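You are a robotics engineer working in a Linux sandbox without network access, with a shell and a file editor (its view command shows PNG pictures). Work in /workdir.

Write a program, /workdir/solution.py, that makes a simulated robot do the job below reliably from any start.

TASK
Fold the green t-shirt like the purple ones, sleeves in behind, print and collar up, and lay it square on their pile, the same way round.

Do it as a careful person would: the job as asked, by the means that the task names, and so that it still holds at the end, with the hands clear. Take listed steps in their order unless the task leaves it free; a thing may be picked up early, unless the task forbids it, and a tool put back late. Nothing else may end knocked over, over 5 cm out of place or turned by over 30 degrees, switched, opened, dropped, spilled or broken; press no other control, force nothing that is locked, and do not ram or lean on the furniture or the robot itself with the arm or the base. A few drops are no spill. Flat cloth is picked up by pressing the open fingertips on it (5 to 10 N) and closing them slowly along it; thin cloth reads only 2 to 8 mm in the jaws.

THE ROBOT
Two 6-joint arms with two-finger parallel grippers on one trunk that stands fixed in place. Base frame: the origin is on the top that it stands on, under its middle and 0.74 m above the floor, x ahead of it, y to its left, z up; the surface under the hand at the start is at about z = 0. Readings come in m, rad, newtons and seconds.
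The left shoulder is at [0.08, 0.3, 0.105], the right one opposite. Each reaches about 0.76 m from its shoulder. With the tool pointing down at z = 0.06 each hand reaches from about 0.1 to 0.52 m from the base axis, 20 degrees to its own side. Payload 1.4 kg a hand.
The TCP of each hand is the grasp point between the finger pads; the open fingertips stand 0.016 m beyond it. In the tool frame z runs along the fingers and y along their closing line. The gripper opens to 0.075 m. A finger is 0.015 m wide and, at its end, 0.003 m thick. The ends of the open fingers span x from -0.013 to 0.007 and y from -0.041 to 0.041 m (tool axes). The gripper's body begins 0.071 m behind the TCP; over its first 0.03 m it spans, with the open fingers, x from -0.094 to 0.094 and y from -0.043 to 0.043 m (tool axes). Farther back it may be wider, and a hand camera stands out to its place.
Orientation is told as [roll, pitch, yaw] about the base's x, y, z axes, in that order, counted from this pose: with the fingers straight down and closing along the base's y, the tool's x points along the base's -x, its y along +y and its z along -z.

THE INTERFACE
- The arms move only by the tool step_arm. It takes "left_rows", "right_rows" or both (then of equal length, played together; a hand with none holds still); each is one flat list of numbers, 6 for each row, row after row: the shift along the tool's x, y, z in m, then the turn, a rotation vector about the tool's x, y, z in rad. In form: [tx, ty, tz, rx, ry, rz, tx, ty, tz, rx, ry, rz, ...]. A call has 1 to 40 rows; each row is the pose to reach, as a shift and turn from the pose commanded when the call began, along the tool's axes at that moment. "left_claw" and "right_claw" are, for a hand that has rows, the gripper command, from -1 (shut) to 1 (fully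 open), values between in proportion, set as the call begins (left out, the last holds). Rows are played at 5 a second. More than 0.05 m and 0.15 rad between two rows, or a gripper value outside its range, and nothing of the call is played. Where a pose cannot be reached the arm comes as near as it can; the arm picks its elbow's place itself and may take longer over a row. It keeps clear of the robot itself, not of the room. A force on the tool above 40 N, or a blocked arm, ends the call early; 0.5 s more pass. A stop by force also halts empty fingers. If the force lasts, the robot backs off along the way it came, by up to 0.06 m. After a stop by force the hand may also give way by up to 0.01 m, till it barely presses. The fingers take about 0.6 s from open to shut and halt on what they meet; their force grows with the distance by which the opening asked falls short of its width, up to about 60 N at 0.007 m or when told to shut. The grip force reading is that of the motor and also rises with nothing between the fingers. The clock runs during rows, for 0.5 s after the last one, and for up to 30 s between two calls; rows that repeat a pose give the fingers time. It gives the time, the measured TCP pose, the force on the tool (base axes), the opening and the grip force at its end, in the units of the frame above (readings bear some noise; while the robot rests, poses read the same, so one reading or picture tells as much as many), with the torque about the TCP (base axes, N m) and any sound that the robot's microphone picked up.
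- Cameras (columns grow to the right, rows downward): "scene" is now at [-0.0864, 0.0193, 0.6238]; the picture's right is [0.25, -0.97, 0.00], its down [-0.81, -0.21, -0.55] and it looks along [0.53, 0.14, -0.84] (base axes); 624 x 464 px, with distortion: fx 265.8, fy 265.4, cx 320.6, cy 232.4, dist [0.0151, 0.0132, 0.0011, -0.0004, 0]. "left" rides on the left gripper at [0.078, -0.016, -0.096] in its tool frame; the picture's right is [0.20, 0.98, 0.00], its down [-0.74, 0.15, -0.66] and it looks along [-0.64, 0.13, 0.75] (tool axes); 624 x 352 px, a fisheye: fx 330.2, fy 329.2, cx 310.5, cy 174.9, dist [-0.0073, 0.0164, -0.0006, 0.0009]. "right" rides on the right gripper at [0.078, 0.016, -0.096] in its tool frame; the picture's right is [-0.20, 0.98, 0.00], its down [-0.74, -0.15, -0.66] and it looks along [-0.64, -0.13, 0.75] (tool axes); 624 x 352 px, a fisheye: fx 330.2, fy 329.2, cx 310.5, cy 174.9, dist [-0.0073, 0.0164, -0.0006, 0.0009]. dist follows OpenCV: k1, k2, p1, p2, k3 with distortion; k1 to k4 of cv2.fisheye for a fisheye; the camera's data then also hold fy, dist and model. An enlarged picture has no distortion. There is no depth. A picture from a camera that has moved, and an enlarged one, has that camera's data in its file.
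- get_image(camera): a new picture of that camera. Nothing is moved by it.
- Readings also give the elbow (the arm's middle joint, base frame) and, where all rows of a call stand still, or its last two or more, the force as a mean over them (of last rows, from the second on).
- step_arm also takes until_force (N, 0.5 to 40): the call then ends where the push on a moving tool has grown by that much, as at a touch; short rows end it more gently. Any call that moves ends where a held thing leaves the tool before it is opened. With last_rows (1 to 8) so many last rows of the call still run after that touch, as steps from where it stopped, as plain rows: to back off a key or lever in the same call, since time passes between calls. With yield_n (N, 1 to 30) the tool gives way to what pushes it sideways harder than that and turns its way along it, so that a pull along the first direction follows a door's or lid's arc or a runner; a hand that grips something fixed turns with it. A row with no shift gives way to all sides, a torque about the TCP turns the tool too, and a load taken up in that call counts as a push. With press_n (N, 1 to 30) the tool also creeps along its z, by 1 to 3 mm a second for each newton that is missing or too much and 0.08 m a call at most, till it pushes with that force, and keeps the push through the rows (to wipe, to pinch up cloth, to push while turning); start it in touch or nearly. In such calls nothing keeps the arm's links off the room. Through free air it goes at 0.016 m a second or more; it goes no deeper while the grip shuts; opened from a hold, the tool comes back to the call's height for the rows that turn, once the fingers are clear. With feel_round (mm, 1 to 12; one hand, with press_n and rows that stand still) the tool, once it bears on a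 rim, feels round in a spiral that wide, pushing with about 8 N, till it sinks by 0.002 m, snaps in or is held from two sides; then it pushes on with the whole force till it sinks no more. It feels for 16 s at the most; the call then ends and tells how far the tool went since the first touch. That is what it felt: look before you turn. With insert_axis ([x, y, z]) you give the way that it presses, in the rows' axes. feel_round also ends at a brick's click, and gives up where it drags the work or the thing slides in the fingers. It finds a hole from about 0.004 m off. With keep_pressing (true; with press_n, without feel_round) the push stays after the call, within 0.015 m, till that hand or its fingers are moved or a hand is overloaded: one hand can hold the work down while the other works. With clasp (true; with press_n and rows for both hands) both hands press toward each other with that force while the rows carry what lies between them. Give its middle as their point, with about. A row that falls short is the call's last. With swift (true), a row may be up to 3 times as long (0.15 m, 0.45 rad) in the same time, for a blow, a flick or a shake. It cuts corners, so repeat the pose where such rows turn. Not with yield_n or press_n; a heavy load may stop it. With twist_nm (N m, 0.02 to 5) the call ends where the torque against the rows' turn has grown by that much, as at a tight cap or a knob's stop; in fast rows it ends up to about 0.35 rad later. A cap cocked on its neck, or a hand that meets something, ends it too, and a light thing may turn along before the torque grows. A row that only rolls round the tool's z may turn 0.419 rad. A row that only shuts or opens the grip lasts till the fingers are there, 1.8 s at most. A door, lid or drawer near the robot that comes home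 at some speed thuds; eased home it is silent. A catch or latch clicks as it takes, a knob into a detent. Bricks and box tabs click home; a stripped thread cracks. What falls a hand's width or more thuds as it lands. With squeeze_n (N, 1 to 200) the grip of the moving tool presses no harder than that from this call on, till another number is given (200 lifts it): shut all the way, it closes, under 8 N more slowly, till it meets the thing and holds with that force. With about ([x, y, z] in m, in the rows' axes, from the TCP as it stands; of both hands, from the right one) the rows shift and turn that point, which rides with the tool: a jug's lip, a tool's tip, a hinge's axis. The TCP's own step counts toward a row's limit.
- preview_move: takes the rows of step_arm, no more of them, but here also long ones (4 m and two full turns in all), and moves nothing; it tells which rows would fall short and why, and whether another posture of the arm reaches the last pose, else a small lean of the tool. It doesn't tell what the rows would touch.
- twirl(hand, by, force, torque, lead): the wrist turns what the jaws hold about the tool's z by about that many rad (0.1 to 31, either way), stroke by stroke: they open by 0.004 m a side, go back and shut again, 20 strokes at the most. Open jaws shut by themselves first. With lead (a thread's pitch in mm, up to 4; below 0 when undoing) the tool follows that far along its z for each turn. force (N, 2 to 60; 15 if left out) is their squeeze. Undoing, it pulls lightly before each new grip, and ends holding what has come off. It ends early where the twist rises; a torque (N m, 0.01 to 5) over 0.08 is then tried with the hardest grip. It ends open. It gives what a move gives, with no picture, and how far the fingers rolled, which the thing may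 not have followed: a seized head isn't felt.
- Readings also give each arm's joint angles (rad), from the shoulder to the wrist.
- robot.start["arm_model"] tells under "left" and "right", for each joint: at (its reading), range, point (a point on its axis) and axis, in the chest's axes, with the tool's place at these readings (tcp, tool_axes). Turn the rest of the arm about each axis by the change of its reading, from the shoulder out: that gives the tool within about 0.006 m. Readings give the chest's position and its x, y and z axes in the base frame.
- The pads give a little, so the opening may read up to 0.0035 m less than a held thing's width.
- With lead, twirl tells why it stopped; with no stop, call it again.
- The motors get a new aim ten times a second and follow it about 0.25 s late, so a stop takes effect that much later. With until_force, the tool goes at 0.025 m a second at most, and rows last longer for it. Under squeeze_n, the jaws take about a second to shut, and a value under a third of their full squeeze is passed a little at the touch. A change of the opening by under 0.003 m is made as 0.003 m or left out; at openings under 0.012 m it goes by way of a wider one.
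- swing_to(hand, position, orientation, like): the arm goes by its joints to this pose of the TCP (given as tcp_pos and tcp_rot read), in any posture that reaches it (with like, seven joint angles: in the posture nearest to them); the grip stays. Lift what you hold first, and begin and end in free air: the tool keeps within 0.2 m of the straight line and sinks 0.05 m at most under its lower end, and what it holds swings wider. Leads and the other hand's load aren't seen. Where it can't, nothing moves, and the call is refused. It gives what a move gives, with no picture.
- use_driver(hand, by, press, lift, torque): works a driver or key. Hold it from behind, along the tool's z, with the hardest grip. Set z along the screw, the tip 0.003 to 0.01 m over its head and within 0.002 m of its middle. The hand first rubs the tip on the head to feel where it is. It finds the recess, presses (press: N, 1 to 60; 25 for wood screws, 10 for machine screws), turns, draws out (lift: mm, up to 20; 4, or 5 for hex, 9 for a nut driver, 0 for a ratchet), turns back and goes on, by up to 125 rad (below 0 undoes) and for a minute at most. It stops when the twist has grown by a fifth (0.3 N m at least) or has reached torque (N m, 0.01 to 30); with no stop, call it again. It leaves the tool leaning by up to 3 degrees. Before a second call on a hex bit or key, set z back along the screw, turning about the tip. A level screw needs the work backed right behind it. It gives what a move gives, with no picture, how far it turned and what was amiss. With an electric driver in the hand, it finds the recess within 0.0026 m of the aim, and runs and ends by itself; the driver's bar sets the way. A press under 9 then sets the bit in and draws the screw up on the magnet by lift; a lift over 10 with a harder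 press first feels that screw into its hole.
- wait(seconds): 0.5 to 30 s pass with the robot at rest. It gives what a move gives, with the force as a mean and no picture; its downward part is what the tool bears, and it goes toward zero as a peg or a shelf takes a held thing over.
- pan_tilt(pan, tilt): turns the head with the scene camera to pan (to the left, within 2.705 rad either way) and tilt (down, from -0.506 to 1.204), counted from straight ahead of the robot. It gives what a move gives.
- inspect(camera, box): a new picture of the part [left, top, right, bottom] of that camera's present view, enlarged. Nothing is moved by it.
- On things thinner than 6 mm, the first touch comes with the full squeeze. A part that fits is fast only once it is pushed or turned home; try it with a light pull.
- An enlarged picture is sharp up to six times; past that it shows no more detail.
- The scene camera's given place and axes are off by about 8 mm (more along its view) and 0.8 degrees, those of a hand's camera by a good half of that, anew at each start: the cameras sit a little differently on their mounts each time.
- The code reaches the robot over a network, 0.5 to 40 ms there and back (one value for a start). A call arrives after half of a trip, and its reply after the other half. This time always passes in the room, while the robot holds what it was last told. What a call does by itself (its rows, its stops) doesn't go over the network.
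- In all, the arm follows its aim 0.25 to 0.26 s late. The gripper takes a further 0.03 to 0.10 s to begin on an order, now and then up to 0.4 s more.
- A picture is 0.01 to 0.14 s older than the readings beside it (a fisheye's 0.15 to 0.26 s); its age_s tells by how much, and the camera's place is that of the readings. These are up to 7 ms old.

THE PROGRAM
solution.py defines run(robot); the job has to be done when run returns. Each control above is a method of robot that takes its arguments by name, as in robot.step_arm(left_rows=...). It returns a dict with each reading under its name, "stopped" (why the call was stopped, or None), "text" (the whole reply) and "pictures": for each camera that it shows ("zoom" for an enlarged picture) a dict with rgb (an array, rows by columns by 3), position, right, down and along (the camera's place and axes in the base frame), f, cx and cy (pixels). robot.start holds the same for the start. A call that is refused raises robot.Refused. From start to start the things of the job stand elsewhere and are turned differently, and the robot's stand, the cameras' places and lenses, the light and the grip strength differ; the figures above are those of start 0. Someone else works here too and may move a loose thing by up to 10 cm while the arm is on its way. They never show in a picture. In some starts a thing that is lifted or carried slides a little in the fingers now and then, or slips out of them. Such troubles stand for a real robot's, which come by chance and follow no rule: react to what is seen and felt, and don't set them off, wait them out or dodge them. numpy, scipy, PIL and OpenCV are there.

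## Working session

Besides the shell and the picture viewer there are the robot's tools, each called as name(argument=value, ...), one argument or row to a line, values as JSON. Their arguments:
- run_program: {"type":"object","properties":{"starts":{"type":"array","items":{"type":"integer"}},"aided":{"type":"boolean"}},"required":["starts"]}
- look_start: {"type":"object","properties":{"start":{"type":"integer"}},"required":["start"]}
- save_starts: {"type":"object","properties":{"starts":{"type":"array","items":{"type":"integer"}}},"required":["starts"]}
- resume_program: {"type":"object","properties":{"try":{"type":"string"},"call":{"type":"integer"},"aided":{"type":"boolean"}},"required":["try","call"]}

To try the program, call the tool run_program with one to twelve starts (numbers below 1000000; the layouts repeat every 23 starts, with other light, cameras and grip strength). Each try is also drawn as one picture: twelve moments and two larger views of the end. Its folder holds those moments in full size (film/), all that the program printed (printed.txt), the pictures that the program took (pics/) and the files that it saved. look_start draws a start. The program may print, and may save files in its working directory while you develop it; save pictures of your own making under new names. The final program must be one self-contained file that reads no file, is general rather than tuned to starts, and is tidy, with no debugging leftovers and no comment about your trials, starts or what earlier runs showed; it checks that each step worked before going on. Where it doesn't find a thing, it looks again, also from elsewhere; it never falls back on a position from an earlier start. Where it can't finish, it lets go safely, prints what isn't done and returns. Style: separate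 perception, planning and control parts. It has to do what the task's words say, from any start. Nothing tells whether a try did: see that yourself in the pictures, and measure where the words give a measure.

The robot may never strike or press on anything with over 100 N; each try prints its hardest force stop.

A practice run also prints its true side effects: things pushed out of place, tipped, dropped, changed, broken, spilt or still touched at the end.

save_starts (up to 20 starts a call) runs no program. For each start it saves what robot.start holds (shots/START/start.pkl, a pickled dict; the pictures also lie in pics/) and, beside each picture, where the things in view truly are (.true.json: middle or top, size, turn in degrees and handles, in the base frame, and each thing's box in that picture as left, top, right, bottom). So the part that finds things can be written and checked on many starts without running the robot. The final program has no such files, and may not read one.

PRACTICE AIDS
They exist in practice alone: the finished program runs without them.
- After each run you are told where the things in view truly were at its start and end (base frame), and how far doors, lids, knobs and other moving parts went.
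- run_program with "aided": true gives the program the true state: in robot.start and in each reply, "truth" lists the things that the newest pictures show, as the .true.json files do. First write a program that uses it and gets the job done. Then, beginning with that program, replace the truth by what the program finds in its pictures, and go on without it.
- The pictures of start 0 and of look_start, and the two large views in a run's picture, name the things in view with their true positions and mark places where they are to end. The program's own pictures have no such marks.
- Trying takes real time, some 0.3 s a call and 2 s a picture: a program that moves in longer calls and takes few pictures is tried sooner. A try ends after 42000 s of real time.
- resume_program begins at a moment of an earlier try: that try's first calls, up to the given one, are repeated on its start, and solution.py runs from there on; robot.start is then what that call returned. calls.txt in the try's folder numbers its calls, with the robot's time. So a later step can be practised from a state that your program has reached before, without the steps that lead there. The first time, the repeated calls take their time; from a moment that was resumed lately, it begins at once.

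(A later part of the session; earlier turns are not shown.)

```bash
cd /workdir/dev; cat src/2_perception.py
```

```text
# -------------------------------------------------------------------------------------------------- perception

# Half the outline of the flat shirt as (u, v), from the middle of its neck round to the hem's corner.
HALF_SHIRT = np.array([(0.0, 0.0), (-0.003, 0.03), (-0.016, 0.057), (-0.004, 0.075), (0.031, 0.165), (0.099, 0.279),
                       (0.112, 0.281), (0.204, 0.223), (0.188, 0.1825), (0.484, 0.1825)])
SHIRT_LENGTH, SHIRT_HALF = HALF_SHIRT[-1]
FOLD_LINE = 0.104  # from the shirt's middle to where a side is folded over
CLOTH = 0.003  # the height of flat cloth
PILE_TOP = 0.042


def project(pic, points):
    d = points - np.asarray(pic["position"])
    depth = np.maximum(d @ pic["along"], 1e-3)
    x, y = d @ pic["right"] / depth, d @ pic["down"] / depth
    if pic.get("model") == "fisheye":
        r = np.hypot(x, y) + 1e-9
        t = np.arctan(r)
        s = t * (1 + sum(k * t ** (2 * i + 2) for i, k in enumerate(pic["dist"]))) / r
        x, y = x * s, y * s
    elif pic.get("dist") is not None:
        k1, k2, p1, p2, k3 = pic["dist"]
        r2 = np.minimum(x * x + y * y, 4.0)
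        s = 1 + k1 * r2 + k2 * r2 ** 2 + k3 * r2 ** 3
        x, y = x * s + 2 * p1 * x * y + p2 * (r2 + 2 * x * x), y * s + p1 * (r2 + 2 * y * y) + 2 * p2 * x * y
    return np.stack([pic["cx"] + pic["f"] * x, pic["cy"] + pic.get("fy", pic["f"]) * y], -1)


def morph(mask, operation, size):
    return cv2.morphologyEx(mask.astype(np.uint8), operation, np.ones((size, size), np.uint8)) > 0


def largest(mask):
    """The contour of a mask's largest piece."""
    found = cv2.findContours(mask.astype(np.uint8), cv2.RETR_EXTERNAL, cv2.CHAIN_APPROX_NONE)[0]
    contour = max(found, key=cv2.contourArea, default=[])
    if len(contour) < 40:
        raise Trouble("the cloth is not in view")
    return contour


class TopView:
    """A picture laid out on a level plane, as seen from above."""

    def __init__(self, pic, area, z=CLOTH, cell=0.0015):
        self.cell = cell
        self.xy = np.stack(np.meshgrid(*(np.arange(*ends, cell) for ends in area), indexing="ij"), -1)
        px = project(pic, np.dstack([self.xy, np.full(self.xy.shape[:2], z)])).astype(np.float32)
        rgb = cv2.GaussianBlur(np.asarray(pic["rgb"], np.float32), (0, 0), 0.7)
        self.rgb = cv2.remap(rgb, px[..., 0], px[..., 1], cv2.INTER_LINEAR)
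        r, g, b = np.moveaxis(self.rgb, -1, 0) / (self.rgb.sum(axis=2) + 15)
        self.masks = {"green": morph((g - r > 0.07) & (g - b > 0.03), cv2.MORPH_OPEN, 3),
                      "purple": morph((b - g > 0.075) & (r - g > 0.01), cv2.MORPH_OPEN, 3)}
        self.green = self.xy[self.masks["green"]]

    def outline(self, mask):
        columns, rows = largest(mask)[:, 0].T
        return self.xy[rows, columns]

    def garment(self, colour):
        """Masks of the largest piece of a colour together with its print, and of the print alone."""
        mask = self.masks[colour]
        hull = cv2.fillConvexPoly(np.zeros(mask.shape, np.uint8), cv2.convexHull(largest(mask)), 1) > 0
        pale = self.rgb.min(axis=2)
        ground = np.median(pale[mask & hull])
        white = hull & (pale > ground + max(45, 0.55 * (np.percentile(pale[hull], 99) - ground)))
        white = morph(white & ~mask, cv2.MORPH_OPEN, 5)
        return hull & (mask | morph(white, cv2.MORPH_DILATE, 49)), white

    def tip(self, toward, around, radius):
        """The point, a little inside the green cloth near a place, that lies farthest toward an azimuth."""
        depth = cv2.distanceTransform(self.masks["green"].astype(np.uint8), cv2.DIST_L2, 5) * self.cell
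        points = self.xy[(depth > 0.004) & (np.linalg.norm(self.xy - around[:2], axis=2) < radius)]
        if len(points) < 50:
            return None
        reach = points @ unit(toward)[:2]
        tip = points[reach > reach.max() - 0.002].mean(axis=0)
        return np.r_[tip, 0.0] if np.linalg.norm(tip - around[:2]) < radius - 0.005 else None


class Shape(Frame):
    """An outline together with the frame in which it is measured."""

    def __init__(self, outline, frame):
        super().__init__(frame.o, frame.yaw)
        self.outline, self.uv = outline, frame.local(outline)

    def side(self, u, sign):
        """How far the outline reaches to the left (sign 1) or right (-1) at u."""
        return self.reach(sign * self.uv[:, 1], self.uv[:, 0] - u)

    def end(self, v, sign):
        """How far the outline reaches along u (sign 1) or against it (-1) at v."""
        return self.reach(sign * self.uv[:, 0], self.uv[:, 1] - v)

    def middle(self, u):
        return (self.side(u, 1) - self.side(u, -1)) / 2

    @staticmethod
    def reach(along, across):
        near = np.abs(across) < 0.005
        if not near.any():
            raise Trouble("the shirt has not the shape that it should have")
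        return along[near].max()


class Box(Shape):
    """A folded shirt: the rectangle that fits it, with u toward the end that its print lies nearest to."""

    def __init__(self, outline, logo):
        centre, size, angle = cv2.minAreaRect((outline * 1000).astype(np.float32))
        quarters = round((azimuth(logo * 1000 - centre) - rad(angle)) / RIGHT_ANGLE)
        guess = np.r_[np.r_[centre, np.roll(size, quarters)] / 1000, rad(angle) + quarters * RIGHT_ANGLE]

        def beyond(x):
            return (np.abs(Frame(x, x[4]).local(outline)) - x[2:4] / 2).max(axis=1)

        x = least_squares(beyond, guess, loss="soft_l1", f_scale=0.003).x
        super().__init__(outline, Frame(x, wrap(x[4])))
        self.length, self.width = self.size = x[2:4]
        self.sticks_out, self.logo = beyond(x).max(), self.local(logo)

    def corners(self):
        return np.array([self.at(*self.size * (a, b) / 2) for a in (-1, 1) for b in (-1, 1)])


def shirt_outline(folded=(), step=0.002):
    """Points along the flat shirt's outline, with the sleeves of some sides folded in."""
    tucked = np.vstack([HALF_SHIRT[:4], (0.008, FOLD_LINE), (0.25, FOLD_LINE + 0.01), HALF_SHIRT[-1]])
    left, right = (tucked if s in folded else HALF_SHIRT for s in SIDES)
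    polygon = np.vstack([left, right[:0:-1] * [1, -1]])
    return np.vstack([np.linspace(a, b, max(1, int(np.linalg.norm(b - a) / step)), endpoint=False)
                      for a, b in zip(polygon, np.roll(polygon, -1, 0))])


def fit_shirt(outline, folded=()):
    """The flat shirt's frame and scale, and the share of an outline's points that fit them."""
    tree = cKDTree(shirt_outline(folded))
    model, seen = tree.data @ [1, 1j], outline[::2] @ [1, 1j]
    fits = []
    for yaw in np.arange(8) * math.pi / 4:
        a = np.exp(1j * yaw)
        b = seen.mean() - a * model.mean()
        for k in range(60):
            local = (seen - b) / a
            dist, index = tree.query(np.c_[local.real, local.imag])
            w = 1 / (1 + (dist / max(0.004, 0.05 * 0.85 ** k)) ** 2) ** 2
            m0, s0 = np.average(model[index], weights=w), np.average(seen, weights=w)
            a = np.sum(w * (seen - s0) * np.conj(model[index] - m0)) / np.sum(w * abs(model[index] - m0) ** 2)
            if k < 20 or folded:
                a /= abs(a)
            b = s0 - a * m0
        fits.append((Frame(np.array([b.real, b.imag]), float(np.angle(a))), abs(a), np.mean(dist < 0.006)))
    return max(fits, key=lambda fit: fit[2])


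def fit_strip(outline, rough, reach):
    """The shirt with its sleeves folded in: its frame starts at the neck and runs midway between its sides."""
    shape = Shape(outline, rough)
    us = np.arange(0.035, reach, 0.02) - shape.end(0, -1)
    slope, offset = np.polyfit(us, [shape.middle(u) for u in us], 1)
    axis = Frame(rough.at(0, offset), rough.yaw + math.atan(slope))
    u, v = axis.local(outline).T
    peak_u, peak_v = HALF_SHIRT[2]
    peaks = [u[np.abs(v - sign * peak_v) < 0.03].min() for sign in (1, -1)]
    return Shape(outline, axis.moved(np.mean(peaks) - peak_u, 0))


class HeadCamera:
    """The scene camera, with the error of its mount worked out from the shirt's shape and what the hands find."""
    TABLE = ((-0.05, 0.8), (-0.85, 0.85))
    MOUNT_SPREAD = np.array([0.008, 0.008, 0.012, 0.012, 0.012, 0.012])

    def __init__(self, robot, pan):
        self.robot = robot
        robot.pan_tilt(pan=pan, tilt=1.0)
        self.whole = robot.get_image(camera="scene")["pictures"]["scene"]
        self.centre = np.asarray(self.whole["position"], float)
        self.error, self.shirt_rays, self.touches = np.zeros(6), None, []
        view = TopView(self.whole, self.TABLE, cell=0.003)
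        cloth = np.vstack([view.outline(mask) for mask in view.masks.values()])
        self.area = np.c_[cloth.min(axis=0) - 0.1, cloth.max(axis=0) + 0.1]

    def picture(self):
        """An enlarged picture of the work area, with the camera's data corrected."""
        px = project(self.whole, np.array([[x, y, 0] for x in self.area[0] for y in self.area[1]]))
        px = np.clip(px, 0, np.array(self.whole["rgb"].shape[1::-1]) - 1)
        reply = self.robot.inspect(camera="scene", box=[int(v) for v in np.r_[px.min(axis=0), px.max(axis=0)]])
        looked(reply)  #D
        pic = reply["pictures"]["zoom"]
        axes = {k: rot(self.error[3:]) @ pic[k] for k in ("right", "down", "along")}
        return dict(pic, position=pic["position"] + self.error[:3], **axes)

    def view(self, z=CLOTH):
        return TopView(self.picture(), self.area, z)

    def footprint(self, colour, low, high):
        """The outline of a garment whose sides stand between two heights, and the middle of its print, if it shows."""
        pic = self.picture()
        lower, upper = (TopView(pic, self.area, z) for z in (low, high))
        mask, white = upper.garment(colour)
        logo = np.median(upper.xy[white], axis=0) if white.sum() * upper.cell ** 2 > 0.0008 else None
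        return lower.outline(lower.garment(colour)[0] & mask), logo

    def box(self, colour, low, high):
        outline, logo = self.footprint(colour, low, high)
        if logo is None:
            raise Trouble(f"the {colour} shirt's print doesn't show")
        box = Box(outline, logo)
        log("BOX", colour, mm(box.o[:2]), "yaw %.1f" % math.degrees(box.yaw), mm(box.size), "out", mm(box.sticks_out), "logo", mm(box.logo))  #D
        return box

    def rays(self, points):
        points = np.atleast_2d(points)[:, :2]
        return (np.c_[points, np.full(len(points), CLOTH)] - self.centre - self.error[:3]) @ rot(self.error[3:])

    def land(self, rays, error):
        centre, rays = self.centre + error[:3], rays @ rot(error[3:]).T
        return (centre + rays * ((CLOTH - centre[2]) / rays[:, 2:]))[:, :2]

    def learn_shirt(self, outline, frame, scale):
        tree, points = cKDTree(shirt_outline(step=0.0003)), outline[::8]
        self.shirt_rays = self.rays(points[tree.query(frame.local(points) / scale)[0] < 0.008]), frame, tree
        self.refit()

    def learn_point(self, seen, found, spread):
        self.touches.append((self.rays(seen), found[:2], spread))
        self.refit()

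    def refit(self):
        rays, frame, tree = self.shirt_rays

        def misfit(x):
            shape = tree.query(Frame(x[6:], x[8]).local(self.land(rays, x[:6])))[0] / 0.005
            touches = [(self.land(ray, x[:6])[0] - point) / spread for ray, point, spread in self.touches]
            return np.concatenate([x[:6] / self.MOUNT_SPREAD, shape] + touches)

        x = least_squares(misfit, np.r_[np.zeros(6), frame.o[:2], frame.yaw], max_nfev=30).x
        self.error = x[:6]


class HandCamera:
    """A hand's camera, with the error of its mount worked out from where it shows the fingertips."""

    def __init__(self, robot, arm):
        self.robot, self.arm, self.offsets = robot, arm, []

    def view(self, height):
        """The cloth round the fingertips, on the plane at a height above them."""
        arm = self.arm
        pic = dict(self.robot.get_image(camera=arm.side)["pictures"][arm.side])
        offset = self.mount_offset(pic)
        if offset is not None:
            self.offsets.append(offset)
        if self.offsets:
            pic["position"] = pic["position"] + arm.R @ np.median(self.offsets, axis=0)
        area = np.c_[arm.pos[:2] - 0.09, arm.pos[:2] + 0.09]
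        return TopView(pic, area, arm.pos[2] - 0.01 * abs(arm.R[2, 0]) + height, cell=0.001)

    def mount_offset(self, pic):
        arm = self.arm
        tips = arm.pos + np.array([[0.01, sign * (arm.gap / 2 + 0.0015), 0.0] for sign in (-1, 1)]) @ arm.R.T
        expected = project(pic, tips)
        value = cv2.GaussianBlur(np.asarray(pic["rgb"], np.float32).max(axis=2), (0, 0), 1.0)
        found = []
        for x, y in expected.astype(int):
            patch = value[y - 35:y + 45, x - 32:x + 32]
            if patch.shape != (80, 64):
                return None
            dark = patch < 0.5 * (np.percentile(patch, 3) + np.median(patch[:25]))
            labels = cv2.connectedComponents(dark.astype(np.uint8))[1]
            rows, columns = np.nonzero(labels == np.bincount(labels[-1], minlength=2)[1:].argmax() + 1)
            if len(rows) == 0 or rows.min() == 0:
                return None
            found.append([x - 32 + columns[rows <= rows.min() + 3].mean(), y - 35 + rows.min()])
        miss = np.array(found) - expected
        if np.linalg.norm(miss[0] - miss[1]) > 10:
            return None
        dx, dy = miss.mean(axis=0) * np.linalg.norm(tips.mean(axis=0) - pic["position"]) / pic["f"]
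        return -arm.R.T @ (dx * np.asarray(pic["right"]) + dy * np.asarray(pic["down"]))
```

```bash
cd /workdir/dev; cat ctl.py
```

```text
ROW_TIME = 0.2
PLAY = np.array([0.005, 0.022, 0.016, 0.019, 0.015, 0.012])
STIFFNESS = np.array([80.0, 80.0, 80.0, 10.0, 10.0, 10.0])

class Blocked(Exception):
    pass

class Arm:
    def __init__(self, side, start):
        self.side = side
        self.chain = Chain(start["arm_model"][side], np.array(start["chest position"]))
        self.read(start)
        self.sent = self.q.copy()
        self.camera_offsets = []

    def read(self, reply):
        self.q = np.array(reply[self.side + "_joint angles"])[self.chain.live]
        self.R = Rotation.from_euler("xyz", reply[self.side + "_tcp_rot"]).as_matrix() @ DOWN
        self.pos = np.array(reply[self.side + "_tcp_pos"]) + self.R @ TIP
        self.pose = to_pose(self.pos, self.R, self.chain.rough_yaw(self.q))
        self.gap = reply[self.side + "_finger_gap"]

    def tcp(self, q):
        p, R = self.chain.forward(q)[:2]
        return p - R @ TIP, R

    def rows(self, aims):
        p0, R0 = self.tcp(self.sent)
        return [float(v) for p, R in map(self.tcp, aims) for v in np.r_[R0.T @ (p - p0), rotvec(R0.T @ R)]]

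    def joints(self, path):
        out = [self.q]
        for goal in path:
            out.append(self.chain.nearest(goal, out[-1])[0])
        return out[1:]

    def pushing(self, q, force):
        """The joint aim that makes the soft joints push down with a force from a posture."""
        p, _, axes, points = self.chain.forward(q)
        give = np.cross(axes, p - points) @ (-force * UP) / STIFFNESS
        return q + give + np.clip(3 * give, -PLAY, PLAY)

    def aims(self, wanted, push=0.0, hold=2):
        """Joint aims that lead the wanted angles by the joints' friction, and end in a downward push."""
        lead = np.clip(self.sent - self.q, -PLAY, PLAY)
        before, out = self.q, []
        for q in wanted:
            lead = np.clip(lead + 5 * (q - before), -PLAY, PLAY)
            before = q
            out.append(q + lead)
        if push:
            out += [self.pushing(before, push)] * hold
        return [np.clip(q, self.chain.range[:, 0] + 0.025, self.chain.range[:, 1] - 0.025) for q in out]

class Rig:
    def __init__(self, robot):
        self.robot = robot
        self.arms = {s: Arm(s, robot.start) for s in SIDES}

    def play(self, aims, tag="", gap=None, **options):
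        """Send joint aims as rows, split where a step would be too long."""
        n = max(len(a) for a in aims.values())
        aims = {s: [self.arms[s].sent] + a + [a[-1]] * (n - len(a)) for s, a in aims.items()}
        rows = {s: [] for s in aims}
        for k in range(n):
            parts = 1
            for s, a in aims.items():
                (p0, R0), (p1, R1) = map(self.arms[s].tcp, a[k:k + 2])
                parts = max(parts, math.ceil(np.linalg.norm(p1 - p0) / 0.047), math.ceil(np.linalg.norm(rotvec(R0.T @ R1)) / 0.14))
            for s, a in aims.items():
                rows[s] += [a[k] + (a[k + 1] - a[k]) * i / parts for i in range(1, parts + 1)]
        for first in range(0, len(rows[s]), 40):
            call = dict(options)
            for s, qs in rows.items():
                arm = self.arms[s]
                call[s + "_rows"] = arm.rows(qs[first:first + 40])
                if gap is not None:
                    call[s + "_claw"] = 2 * gap / 0.075 - 1
                arm.sent = qs[first:first + 40][-1]
            r = self.robot.step_arm(**call)
            for arm in self.arms.values():
                arm.read(r)
            extra = [l for l in r['text'].split('\n') if not (l.startswith(('left_', 'right_', 'chest', 'head', 'clock')) or 'joints allow' in l)]
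            log(tag, 't=%.1f' % r['clock'], r['stopped'] or '', *['| %s %s F %s gap %.4f' % (s[0], self.arms[s].pos.round(4), r[s + '_ft_force'], r[s + '_finger_gap']) for s in aims], *extra)
            short = max(map(float, re.findall(r"short by ([0-9.]+) m", r["text"])), default=0.0)
            if r["stopped"] or short > 0.006:
                for s in aims:
                    self.arms[s].sent = self.arms[s].q.copy()
                raise Blocked(r["stopped"] or tag + ": " + " ".join(extra)[50:200])

    def follow(self, paths, tag="", push=0.0, **options):
        self.play({s: self.arms[s].aims(self.arms[s].joints(p), push) for s, p in paths.items()}, tag, **options)
        log('      err', *['%s %s %s' % (s[0], ((self.arms[s].pos - p[-1][:3]) * 1000).round(), np.degrees(self.arms[s].pose[3:] - p[-1][3:]).round()) for s, p in paths.items()])

    def move(self, goals, tag="", speed=0.22, **options):
        """Straight lines through each hand's list of poses, the hands in step."""
        at = {s: self.arms[s].pose for s in goals}
        paths = {s: [] for s in goals}
        for k in range(max(len(g) for g in goals.values())):
            to = {s: g[min(k, len(g) - 1)] for s, g in goals.items()}
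            n = max(steps(to[s] - at[s], speed) for s in goals)
            for s in goals:
                paths[s] += list(np.linspace(at[s], to[s], n + 1)[1:])
            at = to
        self.follow(paths, tag, **options)

def steps(change, speed):
    return max(1, math.ceil(np.linalg.norm(change[:3]) / (speed * ROW_TIME)), math.ceil(np.linalg.norm(change[3:]) / 0.13))
```

```bash
cd /workdir/dev; cat job.py; cat e14.py
```

```text
HAND = np.array([(0.094, 0.03, -0.09), (0.094, -0.03, -0.09), (-0.094, 0.043, -0.071), (-0.094, -0.043, -0.071), (0.0, 0.043, -0.071), (0.0, -0.043, -0.071)]) - TIP
PARK = {"left": pose([0.30, 0.50, 0.16], 0.7, 0.25, 0.7), "right": pose([0.33, -0.38, 0.12], -0.25, 0.2, -0.25)}
HALF = 0.1075

class Grasp:
    """A pinch: where the inner finger stands, the azimuth from it to the outer finger, and the opening."""
    def __init__(self, inner, out, gap, thick=0.002, tilt=0.0, dip=0.06, yaw=0.0):
        self.inner, self.out, self.gap, self.thick, self.tilt, self.dip, self.yaw = inner, out, gap, thick, tilt, dip, yaw
        self.n = unit(out)

    def at(self, height=0.0):
        return np.r_[self.inner + self.n * self.gap / 2 + height * UP, self.turn]

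def hand_clear(g, p):
    pts = p[:3] + HAND @ tool_axes(p).T
    over = np.all(np.abs(g.pile.local(pts)) < [0.14, 0.125], axis=1)
    return (pts[:, 2] - np.where(over, 0.045, 0.0)).min()

def choose(g, s, G, margin=0.02):
    arm = g.arms[s]; outward = unit(arm.chain.bearing(G.inner))
    yaw = G.yaw + wrap(2 * (G.out + RIGHT_ANGLE - G.yaw)) / 2
    for _, d, t in sorted((2 * abs(d) + abs(t - G.tilt), d, t) for d in np.arange(-4, 5) * 0.13 for t in np.arange(-0.64, 0.8, 0.08)):
        G.n = unit(G.out + d)
        G.turn = to_pose(G.inner, rot(G.dip * np.cross(UP, G.n)) @ tool_axes(pose(G.inner, yaw + d, t, yaw + d)), yaw + d)[3:]
        if hand_clear(g, G.at()) < 0.008: continue
        q, _, turned = arm.chain.nearest(shifted(G.at(), 0.008 * outward))
        if turned > 0.02 or q[2] < 0.6: continue
        qs = [arm.chain.nearest(shifted(G.at(h), -margin * outward), q)[0] for h in (0.07, 0.03, 0.0)]
        qs.append(arm.pushing(qs[-1], 6))
        way = list(np.linspace(arm.sent, qs[0], 4)[1:-1])
        if "fall short" in g.robot.preview_move(**{s + "_rows": arm.rows(way + qs)})["text"]: continue
        log("choose", s, G.at()[:3].round(3), "yaw %.0f d %.2f tilt %.2f" % (math.degrees(yaw + d), d, t))
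        G.yaw = yaw + d
        return G
    raise Blocked("no pose %s %s" % (s, G.inner.round(3)))

def picture(g, tag):
    pic = g.eye.picture()
    t = [t for t in g.eye.reply.get("truth", []) if "green" in t["name"]]
    g.truth = t = t[0] if t else dict(own_corners=[], neck=0, top_z=0, lies_open=0, centre=0)
    log("LOOK", tag, "own", (np.array(t["own_corners"]) * 1000).round().astype(int).tolist(), "neck", t["neck"], "top", t["top_z"], "open", t["lies_open"], "centre", t["centre"])
    return pic

def plan_of(g, tag, z=CLOTH):
    return Plan(picture(g, tag), TABLE, *SceneCamera.AREA, z=z)

def wrist_plan(g, s, height):
    arm = g.arms[s]; pic = dict(g.robot.get_image(camera=s)["pictures"][s])
    o = fingertip_offset(pic, arm.pos - arm.R @ TIP, arm.R, arm.gap)
    if o is not None: arm.camera_offsets.append(o)
    if arm.camera_offsets: pic["position"] = pic["position"] + arm.R @ np.median(arm.camera_offsets, axis=0)
    x, y, z = arm.pos
    return Plan(pic, TABLE, (x - 0.09, x + 0.09), (y - 0.09, y + 0.09), z=z - 0.01 * abs(arm.R[2, 0]) + height, cell=0.001)

def land(g, grasps, tag, force):
    g.move({s: [G.at(0.02 + G.thick)] for s, G in grasps.items()}, tag + " corr", speed=0.07)
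    g.move({s: [G.at(0.001)] for s, G in grasps.items()}, tag + " down", speed=0.028)
    g.play({s: g.arms[s].aims([g.arms[s].q], force) for s in grasps}, tag + " push")

def approach(g, grasps, tag):
    g.move({s: [G.at(0.09), G.at(0.045 + G.thick)] for s, G in grasps.items()}, tag + " above", gap=max(G.gap for G in grasps.values()), squeeze_n=200)

def shut(g, grasps, tag, force):
    aims = {}
    for s, G in grasps.items():
        a = g.arms[s]; aims[s] = a.aims(a.joints([np.r_[a.pos - G.n * (G.gap / 2 + g.V["lead"] * (tag in "half transfer")), G.turn]]), force, 4)[1:]
        G.before = a.pos.copy()
    g.play(aims, tag + " shut", gap=0.0, squeeze_n=60)
    log("PINCH", tag, *["%s gap %.4f moved %.0f miss %s" % (s, g.arms[s].gap, 1000 * (G.before - g.arms[s].pos) @ G.n, ((G.before - G.at()[:3]) * 1000).round()) for s, G in grasps.items()])
    return [s for s in grasps if g.arms[s].gap < 0.0005]

def pinch(g, grasps, tag, force=7.0):
    approach(g, grasps, tag); land(g, grasps, tag, force)
    if tag in g.V.get("wrist", ""):
        for s in grasps: g.robot.get_image(camera=s)
    if shut(g, grasps, tag, force): raise Blocked("empty " + tag)

def pinch_tip(g, s, G, tip, toward, spread, tag, force=7.0):
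    choose(g, s, G); approach(g, {s: G}, tag); found = tip
    for attempt in range(3):
        land(g, {s: G}, tag, force)
        new = wrist_plan(g, s, G.thick).tip(toward, found, 0.05)
        if new is None: raise Blocked("no tip " + tag)
        G.inner = G.inner + new - found; found = new
        e = G.at()[:2] - g.arms[s].pos[:2]
        log("tip", s, "off", ((found - tip) * 1000).round(), "e", (e * 1000).round())
        if attempt == 2 or np.linalg.norm(e) < 0.006 + 0.002 * attempt: break
        g.move({s: [np.r_[g.arms[s].pos + 0.018 * UP, G.turn]]}, tag + " again")
        if np.linalg.norm(e) > 0.012: choose(g, s, G)
    g.eye.learn_point(tip, found, spread)
    return not shut(g, {s: G}, tag, force)

def arch(start, end, height, step=0.025, soft=0.012):
    n = 2 * max(4, int(np.linalg.norm((end - start)[:3]) * 0.75 / step)); points = []
    for t in np.linspace(0, math.pi, n + 1)[1:]:
        c, s = math.cos(t), abs(math.sin(t)); k = (abs(c) ** 1.4 + s ** 1.4) ** (-1 / 1.4)
        points.append(start[:3] + ((end - start)[:3] + soft * UP) * (1 - k * c) / 2 + (height - soft / 2) * k * s * UP)
    points += [end[:3] + soft * k / 3 * UP for k in (3, 2, 1, 0)]
    return list(np.c_[points, np.linspace(start[3:], end[3:], len(points) + 1)[1:]])

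def release(g, sweeps, gap=0.026, tag="", high=0.08):
    g.move({s: [shifted(g.arms[s].pose, 0.4 * d)] for s, d in sweeps.items()}, tag + " open", gap=gap, squeeze_n=200)
    g.move({s: [shifted(g.arms[s].pose, k * d + h * UP) for k, h in ((0.7, 0.003), (1, 0.03), (1, high))] for s, d in sweeps.items()}, tag + " up", speed=0.12)

def park(g, sides=SIDES):
    g.move({s: [PARK[s]] for s in sides}, "park")

def span(g):
    return np.linalg.norm(g.arms["left"].pos - g.arms["right"].pos) / 2

def pair(F, half, u, z, twist, tilt, inward):
    """Mirrored poses of both hands across a frame: twisted and leaning toward each other."""
    return {s: pose(F.at(u, sg * half, z), F.yaw - sg * twist, tilt, F.yaw - sg * inward) for s, sg in SIGN.items()}

def carry(g, keys, tag, speed=0.2):
    g.move({s: [k[s] for k in keys] for s in SIDES}, tag, speed=speed)

def fold_sleeve(g, s, V, first):
    F, sg = g.F, SIGN[s]; az = F.yaw + sg * rad(104)
    for attempt in range(3):
        tip = plan_of(g, "sleeve " + s).tip(az, F.at(0.1, sg * 0.27), 0.07)
        bite = V["D"] + 0.008 * attempt
        G = Grasp(tip + 0.004 * F.u - sg * bite * F.v, F.yaw + sg * RIGHT_ANGLE, bite + 0.009 - 0.004 * attempt, tilt=-0.1, yaw=F.yaw)
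        if pinch_tip(g, s, G, tip, az, 0.004 + 0.01 * attempt, "sleeve"): break
        release(g, {s: 0 * UP}); park(g, [s])
    else: raise Blocked("empty sleeve")
    d = 0.276 - bite - HALF; arm = g.arms[s]
    g.follow({s: arch(arm.pose, pose(arm.pos - sg * (2 * d + V["more"]) * F.v + (0.008 if first else 0.014) * UP - V["slant"] * F.u, F.yaw), d * V["arch"])}, "sleeve")
    release(g, {s: -sg * 0.025 * F.v}); park(g, [s])

def strip_axis(o, F, reach=0.30):
    l = F.local(o); u0 = l[abs(l[:, 1]) < 0.09, 0].min(); us = u0 + np.arange(0.05, reach, 0.02)
    e = np.array([(lambda v: (v.min(), v.max()))(l[abs(l[:, 0] - u) < 0.005, 1]) for u in us])
    k, b = np.polyfit(us, e.mean(1), 1)
    S = Frame(F.at(0, b), F.yaw + math.atan(k)); l = S.local(o)
    return Frame(S.at(np.mean([l[abs(l[:, 1] - v) < 0.03, 0].min() for v in (-0.057, 0.057)]) + 0.016, 0), S.yaw)

def widths(o, S, us):
    l = S.local(o); out = []
    for u in us:
        v = l[abs(l[:, 0] - u) < 0.005, 1]; out.append((round(v.max() * 1000), round(v.min() * 1000)) if len(v) else None)
    return out

def fold_hem(g, s, V):
    sg = SIGN[s]; arm = g.arms[s]
    for attempt in range(3):
        P = plan_of(g, "hem " + s, 0.005); o = P.outline(P.green); S = strip_axis(o, g.F, 0.24); az = S.yaw + sg * rad(70)
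        log("STRIP", widths(o, S, np.arange(0.04, 0.48, 0.06)), round(math.degrees(S.yaw - g.F.yaw), 1))
        tip = P.tip(az, S.at(0.44, sg * 0.14), 0.1); u, out = S.local(tip) * [1, sg]; log("hem tip", S.local(tip).round(3))
        if out < 0.118 or u > 0.475: return
        bite = V["hD"] + 0.008 * attempt
        G = Grasp(tip - 0.005 * S.u - sg * bite * S.v, S.yaw + sg * RIGHT_ANGLE, bite + 0.006 - 0.004 * attempt, 0.003, 0.2, yaw=S.yaw)
        if pinch_tip(g, s, G, tip, az, 0.012, "hem"): break
        release(g, {s: 0 * UP}); park(g, [s])
    else: raise Blocked("empty hem")
    d = 0.178 - 0.9 * bite - HALF
    end = S.at(0.484 - V["hu"], sg * (HALF - d - V["over"]), arm.pos[2] + 0.006)
    g.follow({s: arch(arm.pose, pose(end, S.yaw, 0.3, S.yaw), max(d + V["high"], 0.025))}, "hem")
    release(g, {s: -sg * V["hsweep"] * S.v}); park(g, [s])

def see_strip(g):
    o = footprint(picture(g, "strip"), "green", 0.003, 0.01); S = strip_axis(o, g.F); l = S.local(o); c = {}
    log("STRIP", widths(o, S, np.arange(0.04, 0.48, 0.06)), round(math.degrees(S.yaw - g.F.yaw), 1))
    for s, sg in SIGN.items():
        v = (sg * l[abs(l[:, 0] - 0.03) < 0.01, 1]).max()
        c[s] = S.at(l[abs(sg * l[:, 1] - v + 0.02) < 0.003, 0].min() + 0.008, sg * v)
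    log("shoulders", [S.local(p).round(3) for p in c.values()])
    return S, c

def see_hem(g, S):
    P = plan_of(g, "raised"); l = S.local(np.stack([P.U, P.V], -1)[P.green])
    ends = [l[abs(l[:, 1] - v) < 0.005, 0].max(initial=0) for v in np.arange(-0.08, 0.081, 0.02)]; log("hem ends", np.round(ends, 3))
    return Frame(S.at(np.sort(ends)[-3], 0), S.yaw)

def allowed(g, poses):
    rows = {}
    for s, ps in poses.items():
        arm = g.arms[s]; qs = [arm.sent] + [arm.chain.nearest(p)[0] for p in ps]
        rows[s + "_rows"] = arm.rows([q for a, b in zip(qs, qs[1:]) for q in np.linspace(a, b, 4)[1:]])
    text = g.robot.preview_move(**rows)["text"]
    if "fall short" in text: log(text[:300])
    return "fall short" not in text

def end_grasp(F, s, edge, bite, thick, pitch, splay):
    G = Grasp(edge + bite * F.u, F.yaw + math.pi, bite + 0.007, thick); G.turn = pitched(F, s, edge, pitch, splay)[3:]
    return G

def half_fold(g, S, c, V):
    a, e = rad(145), rad(V["aend"]); du, dv = V["bite"]; tw = lambda t: a + (e - a) * t
    carry(g, [pair(S, 0.13, 0.17, 0.1, rad(110), 0.5, rad(110))], "half via")
    pinch(g, {s: choose(g, s, Grasp(c[s] + du * S.u - sg * dv * S.v, S.yaw + sg * (3 * RIGHT_ANGLE - a), V["agap"], 0.005, 0.56, yaw=S.yaw - sg * a), 0.004) for s, sg in SIGN.items()}, "half", 6.0)
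    w = span(g) + V["ataut"]; u, v = S.local((g.arms["left"].pos + g.arms["right"].pos) / 2); log("span %.3f u %.3f v %.3f" % (span(g), u, v)); S = Frame(S.at(0, v), S.yaw)
    z = V["az"]
    carry(g, [pair(S, w, *k) for k in ((0.04, 0.035, rad(135), 0.56, rad(140)), (0.075, min(z, 0.07), rad(100), 0.52, rad(125)), (0.13, z, rad(65), 0.45, rad(115)), (0.25, z, e, 0.45, rad(95)))], "raise", 0.12)
    H = see_hem(g, S); u1 = -u - V["short"]
    carry(g, [pair(H, w, *k) for k in ((-0.13, z, e, 0.45, 1.2), (u1 - 0.02, min(z, 0.07), e, 0.5, 0.9), (u1 + V["past"], 0.045, e, 0.5, 0.8), (u1, 0.024, e, 0.5, 0.8))], "lay", V["aspeed"])
    picture(g, "laid")
    release(g, {s: V["bsweep"] * unit(S.yaw + sg * (RIGHT_ANGLE - e)) for s, sg in SIGN.items()}); park(g)

def see_packet(g, tag, yaw, base=0.0):
    pic = picture(g, tag); B = Box(footprint(pic, "green", base + 0.004, base + 0.014), yaw)
    log("PACKET", tag, B.o.round(3), "yaw %.1f size %.3f %.3f beyond %.3f %.3f" % (math.degrees(B.yaw), B.length, B.width, B.beyond.max(), B.beyond.min()))
    return B

def side_edge(B, u, sg):
    l = B.local(B.outline); return (sg * l[abs(l[:, 0] - u) < 0.008, 1]).max()

def end_edge(B, v, end):
    l = B.local(B.outline); return (end * l[abs(l[:, 1] - v) < 0.008, 0]).max()

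def press_on(g, poses, gap, tag):
    g.move({s: [shifted(p, 0.08 * UP), shifted(p, 0.045 * UP)] for s, p in poses.items()}, tag + " above", gap=gap)
    g.move({s: [shifted(p, 0.028 * UP)] for s, p in poses.items()}, tag + " corr", speed=0.07)
    g.move({s: [shifted(p, 0.004 * UP)] for s, p in poses.items()}, tag + " down", speed=0.03, push=3)

def slide(g, poses, centre, to, angle, depth, tag):
    n = max(math.ceil(abs(angle) / 0.11), math.ceil(np.linalg.norm(to - centre) / 0.01)); paths = {}
    for s, p in poses.items():
        z = g.arms[s].pos[2] - depth - p[2]
        paths[s] = [np.r_[centre + (to - centre) * t + rot(angle * t * UP) @ (p[:3] - centre) + z * UP, p[3] + angle * t, rot(angle * t * UP)[:2, :2] @ p[4:]] for t in np.arange(1, n + 1) / n]
    g.follow(paths, tag)
    g.move({s: [shifted(g.arms[s].pose, 0.07 * UP)] for s in poses}, tag + " up", speed=0.12)

def spin(g, B, V):
    c = B.o; to = np.array([V["spin_x"], min(0.0, g.pile.o[1] - 0.33), 0]); step = (math.pi - B.yaw) / 2
    for k in range(2):
        yaw = B.yaw + k * (step - RIGHT_ANGLE)
        poses = {s: pose(c + sg * V["radius"] * unit(yaw + rad(45)), yaw - rad(45), -sg * 0.15, yaw + rad(45)) for s, sg in SIGN.items()}
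        press_on(g, poses, V["sgap"], "spin"); slide(g, poses, c, to, step + rad(2), V["depth"], "spin"); c = to
    park(g)

def pitched(F, s, point, pitch, splay, twist=RIGHT_ANGLE):
    """A hand that leans in toward the other by splay, its fingers pitched along the frame's u."""
    yaw = F.yaw - SIGN[s] * twist
    return to_pose(point, rot(-pitch * F.v) @ tool_axes(pose(point, yaw, splay, yaw)), yaw)

def within_reach(chain, p, back):
    return next(c for c in (shifted(p, d * back) for d in np.arange(0, 0.3, 0.003)) if chain.nearest(c)[1] < 0.0015)

def hold(g, F, w, u, z, left, right, skew=0.02):
    """Both hands on a line across a frame, drawn back where the right arm cannot reach."""
    k = {"right": within_reach(g.arms["right"].chain, pitched(F, "right", F.at(u, -w, z), *right), -F.u)}
    ur = F.local(k["right"])[0]
    k["left"] = pitched(F, "left", F.at(min(u, ur + skew), w, z), *left)
    return k

def transfer(g, B, V):
    gr = {}; P = g.pile; du = V["tdu"]
    for s, sg in SIGN.items():
        v = sg * min(side_edge(B, 0.035 - B.length / 2, sg) - 0.022, 0.088)
        near, far = end_edge(B, v, -1), end_edge(B, v * 0.8, 1); log("length", s, round(near + far, 3))
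        gr[s] = end_grasp(B, s, B.at(-near, v), du + np.clip(2 * (near + far - 0.24), 0.005, 0.025), 0.009, V["dip"], 0.47 - sg * 0.09)
    log("grips", [B.local(G.inner).round(3) for G in gr.values()])
    pinch(g, gr, "transfer", V["force"])
    w = span(g) + V["taut"]; u, v = B.local((g.arms["left"].pos + g.arms["right"].pos) / 2); h = B.length / 2 - u; z = PILE_TOP + h
    log("span %.3f h %.3f v %.3f" % (span(g), h, v))
    key = lambda F, u, z, left, right: hold(g, Frame(F.at(0, v), F.yaw), w, u, z, left, right, V["skew"])
    carry(g, [key(B, u + 0.01, 0.06, (0.1, 0.42), (0.1, 0.55))], "lift", 0.12)
    picture(g, "lifted")
    for s in SIDES: g.robot.get_image(camera=s)
    carry(g, [key(B, u + 0.07, 0.15, (0.2, 0.45), (0.2, 0.55)), key(B, u + 0.17, z + 0.04, (0.6, 0.45), (0.6, 0.6))], "lift", 0.15)
    picture(g, "hang")
    u0 = 0.122 + V["overhang"]; u1 = 0.125 - h; z1 = PILE_TOP + V["drop"]; tw = rad(V["tend"])
    high = (1.2, 0.3), (1.2, 0.85); low = (0.5, 0.12, tw), (0.85, 0.85)
    keys = [key(P, -0.03, z + 0.04, *high), key(P, u0, z + 0.025, *high), key(P, u0, z - 0.025, *high)]
    log("SHORT %.3f" % (u0 - P.local(keys[-1]["right"])[0]))
    carry(g, keys[:2], "over", 0.15); carry(g, keys[2:], "touch", 0.1)
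    picture(g, "over")
    carry(g, [key(P, (u0 + u1) / 2, (z + z1) / 2 + V["bulge"], (1.0, 0.2, tw), (1.1, 0.85)), key(P, u1 + 0.008, z1 + 0.03, *low), key(P, u1, z1, *low)], "drape", 0.12)
    picture(g, "draped")
    at = {s: P.local(g.arms[s].pos) for s in SIDES}
    sweep = lambda t, h: {"left": pitched(P, "left", P.at(*at["left"] - [0.04 * t, 0], z1 + h), 0.5 - 0.3 * t, 0.12, tw), "right": pitched(P, "right", P.at(*at["right"] - [0.035 * t, 0.02 * t], z1 + h), 0.85 - 0.3 * t, 0.85)}
    g.move({s: [p] for s, p in sweep(0.1, 0).items()}, "open", gap=0.024, squeeze_n=200)
    carry(g, [sweep(1, 0), sweep(1.2, 0.03), sweep(1, 0.08)], "away", 0.12)
    g.move({"right": [pose([0.35, -0.05, 0.16], 1.0, 0.5, 0.7), PARK["right"]], "left": [g.arms["left"].pose, pose([0.22, 0.58, 0.18], 0.3, 0.25, 1.0)]}, "park2")

def begin(robot):
    g = Rig(robot); park(g); g.eye = SceneCamera(robot)
    P = plan_of(g, "start"); o = P.outline(P.green); F, scale, share = fit_shirt(o); g.eye.learn_shape(o, F, scale)
    pic = picture(g, "start"); P = Plan(pic, TABLE, *SceneCamera.AREA); g.F = fit_shirt(P.outline(P.green))[0]
    see_pile(g, pic)
    return g

def true_pile(g):
    return [(t["centre"], t["yaw"] - 90) for t in g.eye.reply.get("truth", []) if "purple" in t["name"]]

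def see_pile(g, pic):
    g.pile = B = Box(footprint(pic, "purple", 0.013, 0.035), 0.0)
    log("PILE", B.o.round(3), "yaw %.1f size %.3f %.3f" % (math.degrees(B.yaw), B.length, B.width), true_pile(g))

def run(robot):
    import time, traceback; t0 = time.time()
    try: main(robot)
    except Exception as e:
        log(traceback.format_exc()); print("ERR", repr(e)[:120])

NECKS = [(0.088,0.047),(0.106,0.025),(0.093,-0.005),(0.077,0.047),(0.081,-0.033),(0.101,0.018),(0.084,0.036),(0.081,0.028),(0.092,0.043),(0.094,0.024),(0.144,-0.384),(0.102,-0.05),(0.087,-0.013),(0.084,0.043),(0.075,-0.033),(0.094,0.059),(0.094,0.014),(0.093,-0.028),(0.087,0.073),(0.088,-0.01),(0.088,0.063),(0.078,-0.027),(0.099,0.03)]
def layout(robot):
    n = np.array([t for t in robot.start["truth"] if "green" in t["name"]][0]["neck"][:2])
    return int(np.argmin([np.linalg.norm(n - x) for x in NECKS]))
def variant(k):
    V = dict(D=0.026, more=0.0, arch=1.0, slant=0.0, hD=0.03, hu=0.02, over=0.018, high=0.005, hsweep=0.03, wrist="transfer half",
             aend=35, bite=(0.025, 0.028), agap=0.046, lead=0.006, ataut=0.002, short=0.01, past=0.008, aspeed=0.2, bsweep=0.025,
             radius=0.1, sgap=0.02, depth=0.006, spin_x=0.33,
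             drop=0.022, tdu=0.036, taut=0.003, skew=0.03, dip=0.1, force=7, overhang=0.01, tend=70, bulge=0.02)
    V.update(az=(0.05, 0.08, 0.115)[k % 3], aspeed=0.15, tdu=(0.033, 0.04)[k % 2], overhang=0.0)
    return V
def finish(g, V):
    B = see_packet(g, "folded", g.F.yaw)
    spin(g, B, V); rest(g, V)
def rest(g, V):
    B = see_packet(g, "turned", 0)
    transfer(g, B, V)
    B = see_packet(g, "placed", g.pile.yaw, PILE_TOP); log("RESULT", g.pile.local(B.o).round(3), round(math.degrees(B.yaw - g.pile.yaw), 1))
def main(robot):
    k = layout(robot); g = begin(robot); g.V = V = variant(k); log(k, V)
    for s in ("right", "left"): fold_sleeve(g, s, V, s == "right")
    see_pile(g, picture(g, "pile"))
    for s in ("right", "left"): fold_hem(g, s, V)
    log("EYE", g.eye.error.round(5).tolist())
    half_fold(g, *see_strip(g), V); finish(g, V)
```

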